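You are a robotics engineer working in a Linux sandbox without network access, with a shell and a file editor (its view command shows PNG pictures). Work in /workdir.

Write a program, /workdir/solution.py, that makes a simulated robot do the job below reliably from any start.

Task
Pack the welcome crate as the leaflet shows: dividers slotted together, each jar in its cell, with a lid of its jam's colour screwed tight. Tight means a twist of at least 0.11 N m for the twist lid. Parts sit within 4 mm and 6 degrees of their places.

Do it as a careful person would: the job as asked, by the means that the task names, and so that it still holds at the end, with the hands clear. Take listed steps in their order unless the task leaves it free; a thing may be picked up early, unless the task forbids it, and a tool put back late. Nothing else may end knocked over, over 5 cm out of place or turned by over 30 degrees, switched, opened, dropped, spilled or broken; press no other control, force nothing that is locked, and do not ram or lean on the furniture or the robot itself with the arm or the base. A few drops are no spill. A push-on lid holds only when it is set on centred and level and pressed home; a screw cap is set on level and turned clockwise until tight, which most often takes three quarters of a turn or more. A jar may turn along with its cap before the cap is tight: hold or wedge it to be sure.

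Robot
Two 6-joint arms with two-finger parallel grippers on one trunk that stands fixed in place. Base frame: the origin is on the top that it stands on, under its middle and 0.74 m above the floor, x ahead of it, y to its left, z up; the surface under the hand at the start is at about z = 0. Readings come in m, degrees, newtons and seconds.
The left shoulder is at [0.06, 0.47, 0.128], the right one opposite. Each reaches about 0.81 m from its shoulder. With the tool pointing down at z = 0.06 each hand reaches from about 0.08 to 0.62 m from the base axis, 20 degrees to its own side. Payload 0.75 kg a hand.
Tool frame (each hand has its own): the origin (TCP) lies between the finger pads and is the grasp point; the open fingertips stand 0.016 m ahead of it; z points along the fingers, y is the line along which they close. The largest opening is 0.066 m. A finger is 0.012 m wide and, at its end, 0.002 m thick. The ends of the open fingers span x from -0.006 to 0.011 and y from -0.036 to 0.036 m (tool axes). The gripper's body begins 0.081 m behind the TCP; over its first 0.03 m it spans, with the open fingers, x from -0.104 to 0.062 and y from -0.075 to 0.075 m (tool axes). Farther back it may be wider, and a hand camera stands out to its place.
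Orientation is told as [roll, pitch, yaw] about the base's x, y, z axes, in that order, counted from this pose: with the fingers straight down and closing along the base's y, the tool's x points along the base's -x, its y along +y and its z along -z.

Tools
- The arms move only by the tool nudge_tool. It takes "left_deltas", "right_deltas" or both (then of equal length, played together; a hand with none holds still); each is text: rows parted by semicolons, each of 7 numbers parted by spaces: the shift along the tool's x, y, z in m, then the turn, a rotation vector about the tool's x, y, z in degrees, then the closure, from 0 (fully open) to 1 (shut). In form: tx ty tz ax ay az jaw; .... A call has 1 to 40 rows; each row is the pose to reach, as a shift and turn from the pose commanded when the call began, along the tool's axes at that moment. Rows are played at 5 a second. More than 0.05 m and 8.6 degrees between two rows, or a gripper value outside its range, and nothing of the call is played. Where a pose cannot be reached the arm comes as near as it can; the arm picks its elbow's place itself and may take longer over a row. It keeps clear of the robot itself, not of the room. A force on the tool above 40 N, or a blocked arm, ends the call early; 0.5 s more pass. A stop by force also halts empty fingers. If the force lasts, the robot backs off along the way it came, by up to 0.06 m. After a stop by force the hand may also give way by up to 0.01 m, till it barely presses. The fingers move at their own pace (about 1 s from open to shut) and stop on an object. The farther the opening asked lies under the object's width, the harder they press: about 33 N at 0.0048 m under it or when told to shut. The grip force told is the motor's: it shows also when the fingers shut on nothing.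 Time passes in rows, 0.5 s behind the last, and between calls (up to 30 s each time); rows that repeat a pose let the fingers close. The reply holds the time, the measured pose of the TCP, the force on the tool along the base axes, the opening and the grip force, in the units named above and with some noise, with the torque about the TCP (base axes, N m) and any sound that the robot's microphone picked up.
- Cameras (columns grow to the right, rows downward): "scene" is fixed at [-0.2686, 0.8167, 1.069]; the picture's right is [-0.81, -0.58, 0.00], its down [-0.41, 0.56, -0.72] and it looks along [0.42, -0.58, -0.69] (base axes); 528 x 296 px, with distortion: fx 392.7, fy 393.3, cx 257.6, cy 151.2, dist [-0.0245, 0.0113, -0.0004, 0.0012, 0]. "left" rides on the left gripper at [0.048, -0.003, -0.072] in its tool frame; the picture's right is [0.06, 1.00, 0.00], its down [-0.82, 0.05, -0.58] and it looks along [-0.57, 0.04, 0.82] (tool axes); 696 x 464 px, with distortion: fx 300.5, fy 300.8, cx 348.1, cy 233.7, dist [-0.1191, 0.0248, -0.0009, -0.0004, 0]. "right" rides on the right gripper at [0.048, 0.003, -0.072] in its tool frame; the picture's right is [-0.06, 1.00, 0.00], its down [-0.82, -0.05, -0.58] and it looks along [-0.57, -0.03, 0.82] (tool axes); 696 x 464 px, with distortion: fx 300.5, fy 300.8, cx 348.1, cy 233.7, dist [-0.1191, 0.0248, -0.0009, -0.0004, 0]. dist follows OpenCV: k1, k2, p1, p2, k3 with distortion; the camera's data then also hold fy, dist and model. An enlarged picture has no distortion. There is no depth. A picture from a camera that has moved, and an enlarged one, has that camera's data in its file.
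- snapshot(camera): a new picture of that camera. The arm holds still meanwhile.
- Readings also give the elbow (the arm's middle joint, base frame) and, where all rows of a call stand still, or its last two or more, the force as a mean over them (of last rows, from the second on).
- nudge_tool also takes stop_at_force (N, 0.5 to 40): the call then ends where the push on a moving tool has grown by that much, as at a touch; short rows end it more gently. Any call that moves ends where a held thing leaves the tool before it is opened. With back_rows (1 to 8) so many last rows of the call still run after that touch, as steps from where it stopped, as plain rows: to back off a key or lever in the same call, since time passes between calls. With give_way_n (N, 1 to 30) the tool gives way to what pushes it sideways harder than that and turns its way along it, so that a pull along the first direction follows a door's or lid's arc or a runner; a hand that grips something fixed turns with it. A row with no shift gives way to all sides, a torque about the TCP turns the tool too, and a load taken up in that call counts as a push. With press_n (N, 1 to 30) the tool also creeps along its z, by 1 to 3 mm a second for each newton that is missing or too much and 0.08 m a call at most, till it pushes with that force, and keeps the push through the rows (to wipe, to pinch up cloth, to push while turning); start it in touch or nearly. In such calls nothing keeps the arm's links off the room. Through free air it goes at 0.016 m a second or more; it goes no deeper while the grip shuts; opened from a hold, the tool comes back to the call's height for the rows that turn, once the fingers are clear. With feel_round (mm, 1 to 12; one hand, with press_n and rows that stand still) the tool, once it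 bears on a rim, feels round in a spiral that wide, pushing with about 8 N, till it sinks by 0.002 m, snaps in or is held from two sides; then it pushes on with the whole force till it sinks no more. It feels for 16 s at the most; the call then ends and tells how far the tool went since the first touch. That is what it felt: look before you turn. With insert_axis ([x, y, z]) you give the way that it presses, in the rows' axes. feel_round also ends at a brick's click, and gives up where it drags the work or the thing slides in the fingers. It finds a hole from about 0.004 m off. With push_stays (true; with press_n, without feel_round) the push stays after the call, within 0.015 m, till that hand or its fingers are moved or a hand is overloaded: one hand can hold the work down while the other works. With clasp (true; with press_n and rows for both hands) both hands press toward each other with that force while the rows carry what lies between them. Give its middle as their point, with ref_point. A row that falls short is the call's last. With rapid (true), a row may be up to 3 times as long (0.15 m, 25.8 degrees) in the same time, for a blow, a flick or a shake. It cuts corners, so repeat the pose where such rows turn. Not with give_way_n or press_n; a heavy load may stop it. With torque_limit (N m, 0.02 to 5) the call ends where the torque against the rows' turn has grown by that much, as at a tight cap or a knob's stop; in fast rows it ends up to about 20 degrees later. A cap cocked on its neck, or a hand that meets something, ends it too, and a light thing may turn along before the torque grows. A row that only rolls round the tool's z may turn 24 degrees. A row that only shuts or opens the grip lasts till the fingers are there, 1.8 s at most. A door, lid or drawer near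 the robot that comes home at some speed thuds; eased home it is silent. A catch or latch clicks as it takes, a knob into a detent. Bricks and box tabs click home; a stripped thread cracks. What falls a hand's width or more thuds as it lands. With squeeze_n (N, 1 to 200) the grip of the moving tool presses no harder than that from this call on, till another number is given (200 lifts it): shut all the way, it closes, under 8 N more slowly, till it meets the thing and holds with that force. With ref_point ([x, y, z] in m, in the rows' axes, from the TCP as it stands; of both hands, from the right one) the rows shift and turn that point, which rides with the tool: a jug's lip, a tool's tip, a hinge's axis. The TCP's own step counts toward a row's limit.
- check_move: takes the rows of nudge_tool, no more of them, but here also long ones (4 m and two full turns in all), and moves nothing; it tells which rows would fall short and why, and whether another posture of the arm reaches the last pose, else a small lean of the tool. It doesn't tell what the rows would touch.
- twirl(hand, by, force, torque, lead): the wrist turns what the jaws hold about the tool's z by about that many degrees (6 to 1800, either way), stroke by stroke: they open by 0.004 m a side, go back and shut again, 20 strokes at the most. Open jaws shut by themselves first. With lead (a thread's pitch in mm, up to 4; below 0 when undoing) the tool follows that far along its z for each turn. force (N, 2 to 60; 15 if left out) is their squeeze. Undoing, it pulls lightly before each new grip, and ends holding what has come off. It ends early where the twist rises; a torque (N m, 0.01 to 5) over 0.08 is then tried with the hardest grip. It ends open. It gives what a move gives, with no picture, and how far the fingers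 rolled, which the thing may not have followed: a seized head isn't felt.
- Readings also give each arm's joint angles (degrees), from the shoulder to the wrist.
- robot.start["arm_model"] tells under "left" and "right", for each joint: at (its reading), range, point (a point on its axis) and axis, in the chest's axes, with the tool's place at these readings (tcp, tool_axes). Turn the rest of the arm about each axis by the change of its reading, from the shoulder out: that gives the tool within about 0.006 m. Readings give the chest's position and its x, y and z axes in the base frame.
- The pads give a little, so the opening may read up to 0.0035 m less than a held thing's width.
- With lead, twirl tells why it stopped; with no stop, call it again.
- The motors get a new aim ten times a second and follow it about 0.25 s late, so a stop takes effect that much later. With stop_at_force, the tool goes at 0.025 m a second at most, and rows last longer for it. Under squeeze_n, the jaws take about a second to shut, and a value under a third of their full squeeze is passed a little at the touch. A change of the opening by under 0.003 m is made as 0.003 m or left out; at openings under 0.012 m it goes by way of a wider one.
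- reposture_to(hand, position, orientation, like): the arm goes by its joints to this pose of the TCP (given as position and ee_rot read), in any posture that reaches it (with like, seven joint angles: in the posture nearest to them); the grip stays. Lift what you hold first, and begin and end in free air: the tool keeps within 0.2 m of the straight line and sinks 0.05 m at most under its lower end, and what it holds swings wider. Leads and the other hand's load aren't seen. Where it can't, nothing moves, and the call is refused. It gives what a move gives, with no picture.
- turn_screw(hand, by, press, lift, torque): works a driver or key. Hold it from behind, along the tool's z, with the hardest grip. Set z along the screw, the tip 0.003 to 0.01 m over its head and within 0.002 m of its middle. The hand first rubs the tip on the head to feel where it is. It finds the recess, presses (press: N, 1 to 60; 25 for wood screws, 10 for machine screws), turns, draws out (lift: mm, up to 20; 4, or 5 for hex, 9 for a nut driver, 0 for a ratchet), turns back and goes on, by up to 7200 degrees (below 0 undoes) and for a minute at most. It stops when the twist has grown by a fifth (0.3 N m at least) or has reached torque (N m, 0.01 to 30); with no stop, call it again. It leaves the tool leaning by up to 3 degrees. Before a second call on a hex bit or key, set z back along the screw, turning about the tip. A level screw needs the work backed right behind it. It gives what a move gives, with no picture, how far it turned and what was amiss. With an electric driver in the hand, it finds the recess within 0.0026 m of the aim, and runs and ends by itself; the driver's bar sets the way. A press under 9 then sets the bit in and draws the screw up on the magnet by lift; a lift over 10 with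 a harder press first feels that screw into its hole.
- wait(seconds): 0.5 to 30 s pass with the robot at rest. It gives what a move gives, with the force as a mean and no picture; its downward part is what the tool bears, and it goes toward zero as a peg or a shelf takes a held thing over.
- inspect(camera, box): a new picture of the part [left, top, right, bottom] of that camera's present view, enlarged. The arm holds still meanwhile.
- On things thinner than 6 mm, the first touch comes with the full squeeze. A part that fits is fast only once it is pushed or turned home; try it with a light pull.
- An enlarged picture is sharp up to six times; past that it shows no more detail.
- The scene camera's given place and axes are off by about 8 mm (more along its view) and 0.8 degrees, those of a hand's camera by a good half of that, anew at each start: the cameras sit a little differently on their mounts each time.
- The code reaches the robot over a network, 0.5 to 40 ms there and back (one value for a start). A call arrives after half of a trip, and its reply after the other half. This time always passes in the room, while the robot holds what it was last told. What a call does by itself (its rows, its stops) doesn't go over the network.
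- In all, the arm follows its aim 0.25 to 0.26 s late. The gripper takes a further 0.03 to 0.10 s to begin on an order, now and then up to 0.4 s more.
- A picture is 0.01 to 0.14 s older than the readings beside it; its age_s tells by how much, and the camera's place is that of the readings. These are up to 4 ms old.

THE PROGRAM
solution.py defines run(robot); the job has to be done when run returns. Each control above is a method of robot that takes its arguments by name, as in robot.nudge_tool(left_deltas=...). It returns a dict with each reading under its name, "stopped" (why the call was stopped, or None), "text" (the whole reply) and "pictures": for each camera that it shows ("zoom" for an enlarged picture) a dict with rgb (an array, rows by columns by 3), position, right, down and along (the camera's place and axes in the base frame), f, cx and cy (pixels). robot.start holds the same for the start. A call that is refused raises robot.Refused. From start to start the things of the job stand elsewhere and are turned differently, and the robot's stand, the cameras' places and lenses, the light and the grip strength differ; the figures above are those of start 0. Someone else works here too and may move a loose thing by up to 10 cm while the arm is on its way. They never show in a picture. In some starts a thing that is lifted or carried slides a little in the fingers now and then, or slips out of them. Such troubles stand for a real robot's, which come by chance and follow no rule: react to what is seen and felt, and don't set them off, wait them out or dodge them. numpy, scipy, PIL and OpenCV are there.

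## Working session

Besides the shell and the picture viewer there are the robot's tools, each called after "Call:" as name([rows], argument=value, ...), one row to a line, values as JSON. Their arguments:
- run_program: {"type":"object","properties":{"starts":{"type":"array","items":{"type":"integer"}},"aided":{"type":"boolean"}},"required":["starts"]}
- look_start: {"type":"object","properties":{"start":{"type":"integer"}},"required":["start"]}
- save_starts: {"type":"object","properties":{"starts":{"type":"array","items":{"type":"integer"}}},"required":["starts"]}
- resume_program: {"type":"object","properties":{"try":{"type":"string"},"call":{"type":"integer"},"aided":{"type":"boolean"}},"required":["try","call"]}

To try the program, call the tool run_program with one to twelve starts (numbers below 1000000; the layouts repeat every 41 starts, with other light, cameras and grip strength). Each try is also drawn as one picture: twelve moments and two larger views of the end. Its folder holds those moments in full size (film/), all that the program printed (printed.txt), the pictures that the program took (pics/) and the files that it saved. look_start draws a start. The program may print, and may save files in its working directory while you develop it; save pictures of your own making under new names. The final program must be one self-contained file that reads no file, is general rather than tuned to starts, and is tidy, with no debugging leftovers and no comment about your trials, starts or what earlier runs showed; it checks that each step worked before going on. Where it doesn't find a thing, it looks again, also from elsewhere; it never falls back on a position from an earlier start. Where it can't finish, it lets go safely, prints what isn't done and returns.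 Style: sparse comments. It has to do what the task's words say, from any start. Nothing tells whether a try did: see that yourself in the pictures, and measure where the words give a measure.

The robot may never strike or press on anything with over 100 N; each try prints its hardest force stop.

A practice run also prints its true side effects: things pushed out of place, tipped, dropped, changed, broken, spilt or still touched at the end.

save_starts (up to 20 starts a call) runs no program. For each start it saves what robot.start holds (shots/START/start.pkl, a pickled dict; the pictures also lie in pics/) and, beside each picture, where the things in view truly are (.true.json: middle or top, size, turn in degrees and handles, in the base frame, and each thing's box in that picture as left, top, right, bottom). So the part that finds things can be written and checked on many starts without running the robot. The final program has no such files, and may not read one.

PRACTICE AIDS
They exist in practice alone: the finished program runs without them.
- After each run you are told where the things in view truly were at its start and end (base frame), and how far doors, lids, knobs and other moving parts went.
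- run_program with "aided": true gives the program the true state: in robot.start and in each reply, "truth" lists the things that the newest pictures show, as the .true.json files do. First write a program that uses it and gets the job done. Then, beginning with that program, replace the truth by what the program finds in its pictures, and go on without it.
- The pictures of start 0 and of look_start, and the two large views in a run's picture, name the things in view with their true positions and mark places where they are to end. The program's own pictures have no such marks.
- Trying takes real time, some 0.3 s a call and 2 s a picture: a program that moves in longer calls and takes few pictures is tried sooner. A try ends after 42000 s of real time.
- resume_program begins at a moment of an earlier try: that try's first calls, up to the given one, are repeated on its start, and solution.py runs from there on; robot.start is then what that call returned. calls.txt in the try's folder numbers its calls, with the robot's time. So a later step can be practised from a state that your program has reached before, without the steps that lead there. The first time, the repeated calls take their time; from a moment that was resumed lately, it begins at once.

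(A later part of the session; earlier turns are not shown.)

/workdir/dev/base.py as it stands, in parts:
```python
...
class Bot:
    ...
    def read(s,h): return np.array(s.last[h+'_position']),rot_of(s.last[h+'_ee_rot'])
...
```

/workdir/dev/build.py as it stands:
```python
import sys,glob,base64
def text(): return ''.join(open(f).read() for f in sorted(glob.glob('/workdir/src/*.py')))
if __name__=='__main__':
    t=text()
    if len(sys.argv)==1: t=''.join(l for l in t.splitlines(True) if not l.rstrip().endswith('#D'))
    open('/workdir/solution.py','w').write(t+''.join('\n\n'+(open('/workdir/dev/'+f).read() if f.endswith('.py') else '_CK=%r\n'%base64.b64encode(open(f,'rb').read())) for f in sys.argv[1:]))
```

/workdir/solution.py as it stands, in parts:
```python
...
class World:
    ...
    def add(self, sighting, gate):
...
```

```bash
cd /workdir && grep -n -B1 "#D" src/*.py | cut -c1-170
```

```text
src/10_arm.py-212-            if cut_short:
src/10_arm.py:213:                note("CUT", [l for l in reply["text"].split("\n") if "stopped" in l or "of reach" in l], self.hand[:3, 3] * 1e3)  #D
--
src/55_room.py-102-                best, T = score.max(), flat(*GRID.reshape(-1, 3)[score.argmax(), :2], yaw)
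src/55_room.py:103:        self.leaflet_score = best  #D
--
src/60_worker.py-138-        self.room.find_leaflet()
src/60_worker.py:139:        note("leaflet", self.room.leaflet_score, self.room.leaflet is not None and self.room.leaflet[:2, 3], [a.calibration[TILT] / DEG for a in self
--
src/60_worker.py-162-                    self.notice(self.picture(arm), missing())
src/60_worker.py:163:                    note("search", arm.name, T[:3, 3], _)  #D
--
src/60_worker.py-183-    def lose(self, thing):
src/60_worker.py:184:        note("LOST", thing.kind, thing.colour, thing.place)  #D
--
src/60_worker.py-205-        if sighting.agrees < thing.shape.agreement:
src/60_worker.py:206:            note("poor fit", thing.kind, sighting.agrees, sighting.seen)  #D
--
src/60_worker.py-216-        miss = thing.miss(sighting.pose)
src/60_worker.py:217:        note("measure", thing.kind, "%.2f %.2f" % (sighting.agrees, sighting.seen), miss[:3] * 1e3, miss[5] / DEG, "doubt", sighting.doubt[[0, 1, 5]]
--
src/70_handling.py-29-                    return False
src/70_handling.py:30:                note("  lower", difference(arm.hand, T)[:3] * 1e3, "Fz", arm.value("force")[2])  #D
--
src/70_handling.py-49-                return
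src/70_handling.py:50:            note("  rub", level[:3, :3].T @ difference(arm.hand, level)[:3] * 1e3, "F", arm.value("force"))  #D
--
src/70_handling.py-87-            arm.grip(0)
src/70_handling.py:88:            note("grab", kind, arm.name, grasp.lean, error * 1e3, "width %.1f" % (arm.width * 1e3))  #D
--
src/70_handling.py-114-            sighting = Sighting(view.moved_to(np.eye(4)), self.hold.shape, guess, IN_HAND, 3 * MM)
src/70_handling.py:115:            d = difference(sighting.pose, inverse(self.hold.local)); note("in hand", "%.2f %.2f" % (sighting.agrees, sighting.seen), d[:3] * 1e3, d
--
src/70_handling.py-129-                sighting = Sighting(self.picture(arm), single, rack.pose, NEARBY, 8 * MM)
src/70_handling.py:130:                note("dropped", sighting.agrees, sighting.seen, rack.miss(sighting.pose) * [1e3, 1e3, 1e3, 57, 57, 57])  #D
--
src/70_handling.py-174-        excess = self.held_pose()[2, 3] - height
src/70_handling.py:175:        note("rests", excess * 1e3)  #D
--
src/70_handling.py-232-            seat = inverse(crate.pose if found is None else found) @ self.held_pose()
src/70_handling.py:233:            note("seat", (seat - place)[:3, 3] * 1e3, "F", arm.value("force"))  #D
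--
src/70_handling.py-264-                   key=lambda sighting: sighting.agrees)
src/70_handling.py:265:        d = difference(best.pose, T); note("shown", best.agrees, best.seen, d[:3] * 1e3, d[4] / DEG, best.doubt[[0, 2]] * 1e3, "TRUE", [(np.subtrac
--
src/70_handling.py-314-        height = arm.hand[2, 3] - T[2, 3]
src/70_handling.py:315:        note("pressed", difference(arm.hand, T)[:3] * 1e3, "F", arm.value("force"), true_crate())  #D
--
src/70_handling.py-367-                raise Trouble("the lid did not go onto the neck")
src/70_handling.py:368:        note("lid on", difference(self.held_pose(), seat)[:3] * 1e3, true_cell(self, apply(inverse(self.crate.pose), seat[:3, 3])[:2]))  #D
--
src/70_handling.py-384-                twists.append(arm.twist())
src/70_handling.py:385:                note("  run %.0f twist %.3f" % (angles[-1] / DEG, twists[-1]), arm.value("ft_torque")[2], difference(self.held_pose(), seat)[:3] * 
--
src/70_handling.py-405-            moved, roll = arm.press([start] * 2, force), first
src/70_handling.py:406:            note("top", difference(arm.hand, start)[:3] * 1e3, "Fz", arm.value("force")[2], "w %.1f" % (arm.width * 1e3))  #D
--
src/70_handling.py-413-                    twists.append(arm.twist() - self.free_twist[arm])
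src/70_handling.py:414:                    note("  tighten %.0f twist %.3f" % (done / DEG, twists[-1]), arm.value("ft_torque")[2], difference(arm.hand, start)[:3] * 1e3, 
--
src/70_handling.py-435-                    offsets.setdefault(cell, apply(inverse(seat), sighting.pose[:3, 3])[:2])
src/70_handling.py:436:            note("offsets", *[offsets[cell] * 1e3 if cell in offsets else None for cell in sorted(self.contents.lids)], true_crate())  #D
--
src/70_handling.py-446-        error = grasp.arm.settle(T @ flat(*-offset) @ grasp.local)
src/70_handling.py:447:        note("centred", error * 1e3, "F", grasp.arm.value("force"))  #D
--
src/70_handling.py-462-    sighting = Sighting(view, jar, guess, IN_CELL, 4 * MM, clear=view.clear)
src/70_handling.py:463:    note("jar in cell", "%.2f %.2f" % (sighting.agrees, sighting.seen), difference(sighting.pose, guess)[:3] * 1e3, sighting.doubt[:3] * 1e3)  #D
--
src/70_handling.py-471-        shown = view.shows(rim)
src/70_handling.py:472:        note("lid covers", view.likeness(shape.look, view.pixels(rim))[shown].mean())  #D
--
src/70_handling.py-478-        sighting = Sighting(view, DividerTop(shape.length), T, np.array([MM, MM, MM / 2, 0.2 * DEG, 0.2 * DEG, 3 * DEG]), 3 * MM)
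src/70_handling.py:479:        note("divider top", sighting.agrees, difference(sighting.pose, T)[[0, 1, 5]] * [1e3, 1e3, 57])  #D
--
src/80_packer.py-46-        plan = self.plan_drag()
src/80_packer.py:47:        note("stage", crate.place, yaw_of(crate.pose) / DEG, self.staging_costs(crate.pose[None]), plan and (plan[0].arm.name, plan[1][:2, 3], yaw_of(
--
src/80_packer.py-145-            print(f"{name}: {trouble}")
src/80_packer.py:146:            note("TROUBLE", name, trouble, "" if isinstance(trouble, Trouble) else traceback.format_exc())  #D
--
src/80_packer.py-162-            name, *step = self.steps()[0]
src/80_packer.py:163:            note("=====", name, "t", self.link.last["clock"]); self.unchecked or checkpoint(self)  #D
--
src/80_packer.py-165-            if len(self.steps()) < left:
src/80_packer.py:166:                note("done", true_crate())  #D
```

```bash
cd /workdir && sed -n 200,222p src/10_arm.py; cat > dev/lint.py <<'EOF'
import ast,sys,re,builtins
src=open('/workdir/solution.py').read()
t=ast.parse(src)
loads={};attrs_l=set();attrs_s={}
for n in ast.walk(t):
    if isinstance(n,ast.Name) and isinstance(n.ctx,ast.Load): loads[n.id]=loads.get(n.id,0)+1
    if isinstance(n,ast.Attribute):
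        if isinstance(n.ctx,ast.Load): attrs_l.add(n.attr)
        else: attrs_s.setdefault(n.attr,n.lineno)
top=set()
for n in t.body:
    names=[]
    if isinstance(n,(ast.FunctionDef,ast.ClassDef)): names=[n.name]
    elif isinstance(n,(ast.Import,ast.ImportFrom)): names=[(a.asname or a.name).split('.')[0] for a in n.names]
    elif isinstance(n,ast.Assign): names=[m.id for x in n.targets for m in ast.walk(x) if isinstance(m,ast.Name)]
    for x in names:
        if x in top: print('redefined',x,n.lineno)
        top.add(x)
        if x not in loads: print('unused top',x,n.lineno)
for a,l in attrs_s.items():
    if a not in attrs_l: print('unused attr',a,l)
for c in ast.walk(t):
    if isinstance(c,ast.ClassDef):
        for n in c.body:
            if isinstance(n,ast.FunctionDef) and not n.name.startswith('__') and n.name not in attrs_l: print('unused method',c.name,n.name,n.lineno)
            if isinstance(n,ast.Assign):
                for m in ast.walk(n):
                    if isinstance(m,ast.Name) and isinstance(m.ctx,ast.Store) and m.id not in attrs_l and m.id not in loads: print('unused class attr',c.name,m.id)
def funcs(n):
    for c in ast.iter_child_nodes(n):
        if isinstance(c,ast.FunctionDef): yield c
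        elif isinstance(c,ast.ClassDef): yield from funcs(c)
for f in funcs(t):
    st={};ld=set()
    for m in ast.walk(f):
        if isinstance(m,ast.Name): (ld.add(m.id) if isinstance(m.ctx,ast.Load) else st.setdefault(m.id,m.lineno))
        if isinstance(m,ast.arg): st.setdefault(m.arg,m.lineno)
        if isinstance(m,ast.FunctionDef) and m is not f: st.setdefault(m.name,m.lineno)
        if isinstance(m,ast.ExceptHandler) and m.name: st.setdefault(m.name,m.lineno)
    for k,l in st.items():
        if k not in ld and k not in('_','self'): print('unused local',f.name,k,l)
    for k in ld:
        if k not in st and k not in top and not hasattr(builtins,k): print('UNDEFINED',f.name,k)
print('longest',sorted([(len(l),i+1) for i,l in enumerate(src.split('\n'))])[-12:])
EOF
```

```text
    def play(self, aims, **options):
        """Send the joints through these aims, a row for each. False if that was cut short."""
        poses, before = [], self.backward(self.aim)
        for aim in aims:
            step = difference(self.forward(aim), self.forward(before))
            count = int(max(norm(step[:3]) / 0.044, norm(step[3:]) / (7.8 * DEG))) + 1
            poses += [self.forward(before + (aim - before) * k / count) for k in range(1, count + 1)]
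            before = aim
        for first in range(0, len(poses), 40):
            part = poses[first:first + 40]
            reply = self.link.call("nudge_tool", **self.rows(part), **options)
            cut_short = bool(reply["stopped"]) or "hand out of reach" in reply["text"]
            if cut_short:
                note("CUT", [l for l in reply["text"].split("\n") if "stopped" in l or "of reach" in l], self.hand[:3, 3] * 1e3)  #D
            self.aim = self.forward(self.aim_for(self.q, np.zeros(6))) if cut_short else part[-1]
            self.adrift |= cut_short
            if self.width < self.held_width * 0.6:
                self.empty()
                raise Slipped("it slipped out of the fingers")
            if cut_short:
                return False
        return True
```

```bash
cd /workdir && sed -i '212s/if cut_short:/if cut_short:  #D/' src/10_arm.py && python dev/build.py && python -m py_compile solution.py && python dev/lint.py
```

```text
unused top EX 16
unused top tilt_of 96
unused top run 2364
unused local confirmed view 630
unused local confirmed T 630
unused local outline eye 751
unused local grab error 1811
unused local centre_jar error 2159
longest [(114, 1623), (114, 1696), (115, 1566), (115, 1684), (116, 2231), (117, 912), (117, 2221), (118, 1560), (119, 1686), (122, 483), (122, 1585), (129, 2188)]
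```

```bash
cd /workdir && sed -n 1,600p solution.py
```

```text
"""Pack the welcome crate: dividers, jars by colour, then lids screwed tight.

The hand cameras calibrate the arms on the things they see, and every grasp and
insertion is aimed from a fresh picture and checked afterwards.
"""
from contextlib import suppress
from copy import copy
from itertools import permutations, product

import cv2
import numpy as np
from scipy.spatial.transform import Rotation

MM = 1e-3
DEG = np.pi / 180
EX, EY, EZ = np.eye(3)


# ---------------------------------------------------------------- geometry

def turn(vector):
    return cv2.Rodrigues(np.asarray(vector, float))[0]


def turn_vector(R):
    axis = np.array([R[2, 1] - R[1, 2], R[0, 2] - R[2, 0], R[1, 0] - R[0, 1]]) / 2
    sine, cosine = norm(axis), (np.trace(R) - 1) / 2
    if cosine < -0.9:
        return Rotation.from_matrix(R).as_rotvec()
    return axis * (np.arctan2(sine, cosine) / sine if sine > 1e-12 else 1)


def rx(a):
    c, s = np.cos(a), np.sin(a)
    return np.array([[1, 0, 0], [0, c, -s], [0, s, c]])


def ry(a):
    c, s = np.cos(a), np.sin(a)
    return np.array([[c, 0, s], [0, 1, 0], [-s, 0, c]])


def rz(a):
    c, s = np.cos(a), np.sin(a)
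    return np.array([[c, -s, 0], [s, c, 0], [0, 0, 1]])


def pose(p=(0, 0, 0), R=np.eye(3)):
    T = np.eye(4)
    T[:3, :3], T[:3, 3] = R, p
    return T


def flat(x, y, yaw=0.0, z=0.0):
    return pose((x, y, z), rz(yaw))


def inverse(T):
    return pose(-T[:3, :3].T @ T[:3, 3], T[:3, :3].T)


def apply(T, points):
    return np.asarray(points) @ T[:3, :3].T + T[:3, 3]


def shifted(T, step):
    return pose(T[:3, 3] + step, T[:3, :3])


def raised(T, height):
    return shifted(T, EZ * height)


def backed(T, distance):
    return shifted(T, -T[:3, 2] * distance)


def nudged(T, twist):
    """T shifted by twist[:3] and turned about its own origin by twist[3:]."""
    return pose(T[:3, 3] + twist[:3], turn(twist[3:]) @ T[:3, :3])


def difference(A, B):
    """The twist that takes B to A."""
    return np.r_[A[:3, 3] - B[:3, 3], turn_vector(A[:3, :3] @ B[:3, :3].T)]


def wrap(angle, period=2 * np.pi):
    return (angle + period / 2) % period - period / 2


def yaw_of(T):
    return np.arctan2(T[1, 0] - T[0, 1], T[0, 0] + T[1, 1])


def tilt_of(T):
    return np.arccos(np.clip(T[2, 2], -1, 1))


def norm(v):
    return np.linalg.norm(v, axis=-1)


def unit(v):
    return v / (norm(v)[..., None] + 1e-12)


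def apart(A, B):
    return norm(A[:2, 3] - B[:2, 3])


def corners(low, high):
    return np.array(list(product(*zip(low, high))), float)


# ---------------------------------------------------------------- arms

UPPER_ARM, UPPER_BEND = np.hypot(0.05955, 0.3), np.arctan2(0.05955, 0.3)
FOREARM, HAND, STRETCH = 0.3, 0.1998, 0.601
TOOL = np.array([[0, 0, 1.], [0, 1, 0], [-1, 0, 0]])
DOWN = np.diag([-1., 1, -1])
JOINT_LOW = np.array([-170, -98, 24, -120, 12, -168]) * DEG
JOINT_HIGH = np.array([170, 66, 172, 120, 121, 168]) * DEG
STIFFNESS = np.array([80, 130, 225, 65, 72, 12.])
STILL = np.array([.04, .06, .05, .1, .1, .1]) * DEG
OPEN = 0.066
TIP = 0.016

# Calibration of an arm: joint offsets, sag of shoulder and elbow, shift of the base,
# the camera's shift and turn on the hand, and the tilt of the base.
OFFSET, SAG, BASE, MOUNT, TILT = slice(0, 6), slice(6, 8), slice(8, 11), slice(11, 17), slice(17, 19)
CALIBRATION_SPREAD = np.r_[np.array([1, .4, .5, 3, 1.5, 3, .4, .6]) * DEG, [1.5 * MM, 1.5 * MM, 1 * MM],
                           [5 * MM] * 3, [0.4 * DEG] * 3, [0.35 * DEG] * 2]


class Trouble(Exception):
    """A step did not work out."""


class Slipped(Trouble):
    """What the hand held has left it."""


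def hand_down(yaw, lean=0.0):
    """Tool axes with the fingers down, leaning by a turn about their closing line."""
    return rz(yaw) @ ry(-lean) @ DOWN


def line(start, goal, step=0.025):
    twist = difference(goal, start)
    count = int(max(norm(twist[:3]) / step, norm(twist[3:]) / (6 * DEG)) + 0.98)
    return [nudged(start, twist * k / count) for k in range(1, count + 1)] or [goal]


def yaw_and_swing(R):
    yaw = yaw_of(R @ DOWN)
    return yaw, turn_vector(rz(-yaw) @ R @ DOWN)


class Arm:
    """One arm. Poses are true ones; joint angles are as the motors read them."""

    def __init__(self, link, name):
        self.link, self.name = link, name
        self.side = 1 if name == "right" else -1
        self.shoulder = np.add(link.start["arm_model"][name]["point"][1],
                               link.start["chest position"])
        self.calibration = np.zeros(len(CALIBRATION_SPREAD))
        self.mount = inverse(self.reading()) @ camera_pose(link.start["pictures"][name])
        self.aim, self.adrift = self.reading(), True
        self.jaw = 0.0
        self.empty()

    def empty(self):
        self.held_width, self.load, self.carried = 0.0, 0.0, np.zeros((0, 3))

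    def chain(self, q):
        heading = rz(q[0])
        elbow = self.shoulder + heading @ ry(q[1] + UPPER_BEND)[:, 2] * UPPER_ARM
        forearm = heading @ ry(q[1] + q[2] - np.pi / 2)
        wrist = elbow + forearm[:, 0] * FOREARM
        R = forearm @ rx(q[3]) @ ry(q[4]) @ rx(q[5]) @ TOOL
        return elbow, wrist, pose(wrist + R[:, 2] * HAND, R)

    def forward(self, q):
        return self.chain(q)[2]

    def backward(self, T):
        w = T[:3, 3] - T[:3, 2] * HAND - self.shoulder
        heading, r = np.arctan2(w[1], w[0]), np.hypot(w[0], w[1])
        d = np.hypot(r, w[2])
        c = np.clip((UPPER_ARM ** 2 + d * d - FOREARM ** 2) / (2 * UPPER_ARM * d), -1, 1)
        upper = np.pi / 2 - np.arctan2(w[2], r) - np.arccos(c)
        pitch = np.arctan2(UPPER_ARM * np.cos(upper) - w[2], r - UPPER_ARM * np.sin(upper))
        M = (rz(heading) @ ry(pitch)).T @ T[:3, :3] @ TOOL.T
        return np.array([heading, upper - UPPER_BEND, pitch + np.pi / 2 - upper + UPPER_BEND,
                         np.arctan2(M[1, 0], -M[2, 0]), np.arccos(np.clip(M[0, 0], -1, 1)),
                         np.arctan2(M[0, 1], M[0, 2])])

    def jacobian(self, q):
        T = self.forward(q)
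        return np.array([difference(self.forward(q + d), T) / 1e-6 for d in np.eye(6) * 1e-6]).T

    def joint_error(self, q, calibration):
        fore = np.sin(q[1] + q[2])
        upper = np.sin(q[1] + UPPER_BEND)
        error = calibration[OFFSET].copy()
        error[1:3] += calibration[SAG] * [0.55 * upper + 0.45 * fore - 0.7, fore - 0.9]
        return error

    def footing(self, calibration):
        """The move from where the base is said to be to where it is."""
        foot, R = self.shoulder * [1, 1, 0], turn([*calibration[TILT], 0])
        return pose(foot - R @ foot + calibration[BASE], R)

    def hand_at(self, q, calibration=None):
        c = self.calibration if calibration is None else calibration
        return self.footing(c) @ self.forward(q + self.joint_error(q, c))

    def camera_on_hand(self, calibration=None):
        return nudged(self.mount, (self.calibration if calibration is None else calibration)[MOUNT])

    def camera_at(self, q, calibration=None):
        return self.hand_at(q, calibration) @ self.camera_on_hand(calibration)

    def camera_slope(self, q):
        """How the camera's pose at q follows each entry of the calibration."""
        camera = self.camera_at(q)
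        return np.array([difference(self.camera_at(q, self.calibration + d), camera) / 1e-6
                         for d in np.eye(len(self.calibration)) * 1e-6]).T

    def joints_for(self, T):
        q = self.backward(inverse(self.footing(self.calibration)) @ T)
        return q - self.joint_error(q, self.calibration)

    def margin(self, T):
        """The least angle that any joint has left at T; negative when out of reach."""
        q = self.joints_for(T)
        return min((q - JOINT_LOW).min(), (JOINT_HIGH - q).min())

    def slack(self, wrists):
        return STRETCH - norm(wrists - self.shoulder)

    def within_reach(self, T, spare=2 * MM):
        """T, drawn toward the shoulder as far as it takes to reach it."""
        inward = -rz(self.heading(T[:3, 3]))[:, 0]
        for step in np.arange(0, 0.25, 0.003):
            if self.slack(backed(T, HAND)[:3, 3] + inward * step) > spare:
                return shifted(T, inward * step)
        return T

    def rising(self, T, height):
        return [self.within_reach(P) for P in line(T, raised(T, max(height, 0)), 0.02)]

    def heading(self, point):
        return np.arctan2(point[1] - self.shoulder[1], point[0] - self.shoulder[0])

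    def value(self, key):
        return self.link.last[f"{self.name}_{key}"]

    def reading(self):
        R = Rotation.from_euler("xyz", self.value("ee_rot"), degrees=True).as_matrix()
        return pose(self.value("position"), R @ DOWN)

    @property
    def q(self):
        return self.backward(self.reading())

    @property
    def hand(self):
        return self.hand_at(self.q)

    @property
    def width(self):
        return self.value("grip_width")

    def yield_under(self, q, force):
        """How far the joints' aims must lead for the hand to push with this force."""
        return self.jacobian(q)[:3].T @ force / STIFFNESS

    def aim_for(self, q, step, force=None):
        """The aim that brings the joints to q against friction, after the given step."""
        reach = norm((self.forward(q)[:3, 3] - self.shoulder)[:2])
        rising = np.array([-.15, .15, -.15, -.25, -.25, -.2]) * DEG
        falling = np.array([.17, .3 + 4.8 * reach, .8, .25, .25, .25]) * DEG
        aim = q - (rising + falling) / 2 + (falling - rising) / 2 * np.tanh(step / STILL / 2)
        force = EZ * self.load + (0 if force is None else force)
        return aim + self.yield_under(q, force) if force.any() else aim

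    def resync(self):
        """Go by the joints to about the present pose, which makes the commanded pose known."""
        q = self.joints_for(self.within_reach(self.hand, 0.025))
        aim = self.forward(self.aim_for(q, q - self.q))
        like = np.insert(self.backward(aim) / DEG * [self.side, 1, 1, self.side, 1, self.side], 2, 0)
        angles = Rotation.from_matrix(aim[:3, :3] @ DOWN).as_euler("xyz", degrees=True)
        self.link.call("reposture_to", hand=self.name, position=aim[:3, 3].tolist(),
                       orientation=angles.tolist(), like=like.tolist())
        self.aim, self.adrift = aim, False

    def rows(self, poses, unwound=False):
        rows, before = [], np.zeros(3)
        for step in (inverse(self.aim) @ T for T in poses):
            vector = turn_vector(step[:3, :3])
            before = vector - 2 * np.pi * unit(vector) * (unwound and norm(vector - before) > np.pi)
            rows.append(" ".join(f"{x:.6f}" for x in (*step[:3, 3], *before / DEG, self.jaw)))
        return {f"{self.name}_deltas": ";".join(rows)}

    def may_follow(self, poses):
        """Whether the robot would let the hand go this way."""
        poses = [self.forward(self.joints_for(T)) for T in poses[::-1 - len(poses) // 40][::-1]]
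        return "would fall short" not in self.link.call("check_move", **self.rows(poses, unwound=True))["text"]

    def play(self, aims, **options):
        """Send the joints through these aims, a row for each. False if that was cut short."""
        poses, before = [], self.backward(self.aim)
        for aim in aims:
            step = difference(self.forward(aim), self.forward(before))
            count = int(max(norm(step[:3]) / 0.044, norm(step[3:]) / (7.8 * DEG))) + 1
            poses += [self.forward(before + (aim - before) * k / count) for k in range(1, count + 1)]
            before = aim
        for first in range(0, len(poses), 40):
            part = poses[first:first + 40]
            reply = self.link.call("nudge_tool", **self.rows(part), **options)
            cut_short = bool(reply["stopped"]) or "hand out of reach" in reply["text"]
            self.aim = self.forward(self.aim_for(self.q, np.zeros(6))) if cut_short else part[-1]
            self.adrift |= cut_short
            if self.width < self.held_width * 0.6:
                self.empty()
                raise Slipped("it slipped out of the fingers")
            if cut_short:
                return False
        return True

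    def follow(self, poses, force=None, **options):
        aims, before = [], self.q
        for T in poses:
            q = self.joints_for(T)
            aims.append(self.aim_for(q, q - before, force))
            before = q
        return self.play(aims, **options)

    def press(self, poses, force):
        """Follow the poses while bearing down with this force, turning clockwise if at all."""
        aims = []
        for q in map(self.joints_for, poses):
            step = np.linalg.solve(self.jacobian(q), [0, 0, -2 * MM, 0, 0, -DEG])
            aims.append(self.aim_for(q, step, -EZ * force))
        return self.play(aims)

    def twist(self):
        """The clockwise torque of the wrist, from its reading and from how far it trails."""
        lag = self.backward(self.aim)[5] - self.q[5]
        return (self.value("ft_torque")[2] + lag * STIFFNESS[5]) / 2

    def arc(self, start, goal):
        """Poses from start to goal, swinging round the shoulder."""
        def polar(T):
            heading = self.heading(T[:3, 3])
            yaw, swing = yaw_and_swing(T[:3, :3])
            roll = self.joints_for(T)[5]
            return np.r_[heading, norm((T[:3, 3] - self.shoulder)[:2]), T[2, 3],
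                         wrap(yaw - heading + roll) - roll, swing]
        a, b = polar(start), polar(goal)
        d = np.abs(b - a)
        count = int(max(np.hypot(d[0] * max(a[1], b[1]), norm(d[1:3])) / 0.03,
                        (abs(b[0] + b[3] - a[0] - a[3]) + norm(d[4:])) / (7 * DEG),
                        d[3] / (10 * DEG))) + 1
        poses = []
        for t in np.arange(1, count + 3) / (count + 2):
            v = a + (b - a) * (0.6 * t + 0.2 * (1 - np.cos(np.pi * t)))
            place = self.shoulder * [1, 1, 0] + rz(v[0]) @ [v[1], 0, v[2]]
            poses.append(pose(place, rz(v[0] + v[3]) @ turn(v[4:]) @ DOWN))
        return poses

    def settle(self, goal, across=0.6 * MM, upright=1.0 * MM, tries=6):
        """Correct until the hand is at goal; a joint that stays short gets more lead."""
        target, lead, before = self.joints_for(goal), np.zeros(6), np.zeros(6)
        for _ in range(tries):
            error, step = difference(goal, self.hand), target - self.q
            if norm(error[:2]) < across and abs(error[2]) < upright and norm(error[3:]) < 0.5 * DEG:
                break
            lead, before = np.where(step * before > 0, np.clip(lead + step, -DEG, DEG), 0), step
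            if not self.play([self.aim_for(target, step) + lead] * 2):
                break
        return difference(goal, self.hand)[:3]

    def grip(self, opening, **options):
        """Open or shut the fingers, the hand resting where it is."""
        self.jaw = float(np.clip(1 - opening / OPEN, 0, 1))
        self.play([self.aim_for(self.q, np.zeros(6))] * 5, **options)
        for _ in range(4):
            before = self.width
            self.link.call("wait", seconds=0.5)
            if abs(self.width - before) < 0.3 * MM:
                break


class Link:
    """The robot, with its latest readings kept."""

    def __init__(self, robot):
        self.robot, self.start, self.last = robot, robot.start, robot.start

    def call(self, name, **arguments):
        try:
            reply = getattr(self.robot, name)(**arguments)
        except self.robot.Refused as refusal:
            raise Trouble(f"{name} was refused: {refusal}") from None
        if "left_position" in reply:
            self.last = reply
        return reply


def camera_pose(picture):
    axes = np.array([picture["right"], picture["down"], picture["along"]], float).T
    u, _, v = np.linalg.svd(axes)
    return pose(picture["position"], u @ v)


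# ---------------------------------------------------------------- pictures

# Cross sections of a finger: z, x from, x to, and y from, y to beyond the half opening.
FINGER = np.array([[16, -1.7, 8.35, 0, 2.3], [0, -6.9, 11.3, 1.5, 9.5], [-20, -20, 15, 3, 21],
                   [-38, -27, 23, 4, 28], [-50, -30, 30, 5, 32], [-62, -29, 28, 5, 32],
                   [-80, -25, 24, 5, 32]]) * MM


# Hue from, hue to, least saturation, least brightness, and a typical colour.
COLOURS = {"table": (190, 235, .19, .12, (60, 100, 150)),
           "damson": (245, 330, .3, .08, (125, 60, 175)),
           "gooseberry": (52, 172, .26, .12, (50, 150, 70)),
           "marmalade": (6, 46, .45, .3, (225, 125, 40)),
           "damson lid": (242, 315, .28, .08, (125, 60, 175)),
           "gooseberry lid": (85, 176, .22, .12, (50, 150, 70)),
           "marmalade lid": (8, 68, .4, .3, (225, 125, 40)),
           "wood": (10, 62, .13, .18, (190, 160, 110)),
           "brown": (6, 39, .33, .13, (130, 80, 40))}
# Mixes of red, green and blue that tell a thing from a ground other than the table.
MIXES = {"dark": (-1 / 3, -1 / 3, -1 / 3), "ruddy": (1, -.6, 0),
         "damson lid": (.5, -1, .5), "gooseberry lid": (-.5, 1, -.5), "marmalade lid": (1, 0, -1)}
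JAMS = ("damson", "gooseberry", "marmalade")


def ramp(x, middle, width):
    return np.clip((x - middle) / width + 0.5, 0, 1)


def finger_sections(opening):
    return np.array([[[(x, side * (opening / 2 + y), z) for x in (x0, x1) for y in (y0, y1)]
                      for z, x0, x1, y0, y1 in FINGER] for side in (1, -1)])


class View:
    """A picture with its camera. A hand camera's pose follows its arm's calibration."""

    def __init__(self, picture, arm=None):
        self.picture, self.rgb = picture, np.ascontiguousarray(picture["rgb"])
        self.size = np.array(self.rgb.shape[1::-1])
        self.focal = np.array([picture["f"], picture.get("fy", picture["f"])], float)
        self.centre = np.array([picture["cx"], picture["cy"]], float)
        self.dist = np.array(picture.get("dist", [0] * 5), float)
        self.arm, self.camera = arm, camera_pose(picture)
        self.smooth = cv2.GaussianBlur(self.rgb.astype(np.float32), (0, 0), 0.7)
        self.open = np.ones(self.rgb.shape[:2], np.uint8)
        self.hsv = cv2.cvtColor(self.smooth / 255, cv2.COLOR_RGB2HSV)
        if arm:
            self.q, self.opening, self.carried = arm.q, arm.width, arm.carried
            self.refresh()

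    def refresh(self):
        self.camera = self.arm.camera_at(self.q)
        self.hand = self.arm.hand_at(self.q)
        hidden = np.zeros_like(self.open)
        for finger in finger_sections(self.opening):
            for k in range(len(finger) - 1):
                self.fill(hidden, apply(self.hand, finger[k:k + 2].reshape(-1, 3)))
        for side in (1, -1):
            base = corners((-0.02, self.opening / 2 + 0.012, -0.08), (0.017, self.opening / 2 + 0.056, -0.042))
            self.fill(hidden, apply(self.hand, base * [1, side, 1]))
        self.open = 1 - cv2.dilate(hidden, np.ones((7, 7), np.uint8))
        if len(self.carried):
            self.fill(hidden, apply(self.hand, self.carried))
        self.clear = self.open * (1 - cv2.dilate(hidden, np.ones((25, 25), np.uint8))) if len(self.carried) else self.open

    def moved_to(self, hand):
        """The same camera on a hand at another pose, to tell what it would show."""
        view = copy(self)
        view.camera = hand @ self.arm.camera_on_hand()
        return view

    @property
    def eye(self):
        return self.camera[:3, 3]

    def pixels(self, points):
        c = (np.asarray(points) - self.eye) @ self.camera[:3, :3]
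        n = c[..., :2] / np.maximum(c[..., 2:], 1e-3)
        x, y = n[..., 0], n[..., 1]
        r2 = np.minimum(x * x + y * y, 4)
        k1, k2, p1, p2, k3 = self.dist
        skew = np.stack([2 * p1 * x * y + p2 * (r2 + 2 * x * x),
                         p1 * (r2 + 2 * y * y) + 2 * p2 * x * y], -1)
        return (n * (1 + r2 * (k1 + r2 * (k2 + r2 * k3)))[..., None] + skew) * self.focal + self.centre

    def rays(self, pixels):
        n = ((np.asarray(pixels, float) - self.centre) / self.focal).reshape(-1, 1, 2)
        n = cv2.undistortPointsIter(n, np.eye(3), self.dist, None, None, (3, 30, 1e-9))[:, 0]
        return np.c_[n, np.ones(len(n))] @ self.camera[:3, :3].T

    def on_plane(self, pixels, z):
        d = self.rays(pixels)
        return self.eye + d * ((z - self.eye[2]) / np.minimum(d[:, 2], -1e-3))[:, None]

    def at(self, image, pixels):
        """The image at these pixels, zero outside."""
        q = np.clip(pixels, -1e4, 1e4).astype(np.float32)
        grid = q.reshape(-1, q.shape[-2], 2)
        values = cv2.remap(image, grid, None, cv2.INTER_LINEAR)
        return values.reshape(q.shape[:-1] + image.shape[2:])

    def shows(self, points, mask=None):
        return self.at(self.open if mask is None else mask, self.pixels(points)) > 0

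    def fill(self, image, points, value=1):
        hull = cv2.convexHull(np.clip(self.pixels(points) * 16, -1e6, 1e6).astype(np.int32))
        return cv2.fillConvexPoly(image, hull, value, shift=4)

    def likeness(self, name, pixels=None):
        """How well the picture has the named look, from 0 to 1."""
        hsv = self.hsv if pixels is None else self.at(self.hsv, pixels)
        hue, saturation, value = np.moveaxis(hsv, -1, 0)
        if name == "glass":
            return ramp(-saturation, -0.36, 0.2) * ramp(value, 0.3, 0.15)
        if name.startswith("not "):
            return 1 - self.likeness(name[4:], pixels)
        low, high, least, darkest, _ = COLOURS[name]
        return (ramp(hue, low, 6) * ramp(-hue, -high, 6) * ramp(saturation, least, 0.12)
                * ramp(value, darkest, 0.08))

    def contrast(self, name, pixels):
        """A measure, linear in the picture, that steps up where the named thing begins."""
        rgb = self.at(self.smooth, pixels)
        if name == "rim":
            return -rgb.min(-1)
        if name in MIXES:
            return rgb @ MIXES[name]
        table, colour = unit(np.array(COLOURS["table"][4])), np.array(COLOURS[name][4])
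        return rgb @ unit(colour - table * (colour @ table))


# ---------------------------------------------------------------- shapes

CRATE_HALF, CRATE_HEIGHT, WALL, FLOOR = np.array([98, 67]) * MM, 46 * MM, 8 * MM, 6 * MM
PITCH = 62 * MM
LONG, SHORT, THICK, DIVIDER_HEIGHT = 179 * MM, 117 * MM, 6 * MM, 38 * MM
RACK_PITCH, RACK_FLOOR, RACK_TOP = 40 * MM, 8 * MM, 19 * MM
JAR_RADIUS, JAR_HEIGHT, NECK = 26 * MM, 66 * MM, 21 * MM
MOUTH, JAM = np.array([18.75, 65.7]) * MM, np.array([19.8, 54]) * MM
LID_RADIUS, LID_HEIGHT = 24.5 * MM, 12 * MM


def ring(radius, z, count=48):
    """Points on a level circle, with the directions along it."""
    a = np.arange(count) * 2 * np.pi / count
    c, s, zero = np.cos(a), np.sin(a), np.zeros(count)
    return np.c_[radius * c, radius * s, zero + z], np.c_[-s, c, zero]


def segment(a, b, step):
    a, b = np.asarray(a, float), np.asarray(b, float)
    count = max(int(norm(b - a) / step), 4)
    t = (np.arange(count)[:, None] + 1) / (count + 1)
    return a + (b - a) * t, np.tile(unit(b - a), (count, 1))


def joined(parts):
    return [np.concatenate(arrays) for arrays in zip(*parts)]


def box_edges(low, high, step):
    c = corners(low, high)
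    return joined(segment(c[i], c[i | bit], step) for i in range(8) for bit in (1, 2, 4) if not i & bit)


def silhouette(points, along, hull, eye):
    """The edge points that bound a convex body as seen from eye, with their outward directions."""
    normal = unit(np.cross(along, points - eye))
    side = normal @ (hull - eye).T
    low, high = side.min(1), side.max(1)
    keep = np.minimum(-low, high) < 0.03 * MM
    return points[keep], along[keep], (normal * np.sign(-low - high)[:, None])[keep]


def cylinder_outline(eye, radius, bottom, top):
    grazing = np.arctan2(eye[1], eye[0]) + np.arccos(min(radius / norm(eye[:2]), 1)) * np.array([1, -1])
    sides = [segment(rz(a) @ [radius, 0, bottom], rz(a) @ [radius, 0, top], 2 * MM) for a in grazing]
    ends = [ring(radius, z, 64) for z in (bottom, top)]
    return silhouette(*joined(sides + ends), joined(ends)[0], eye)
```

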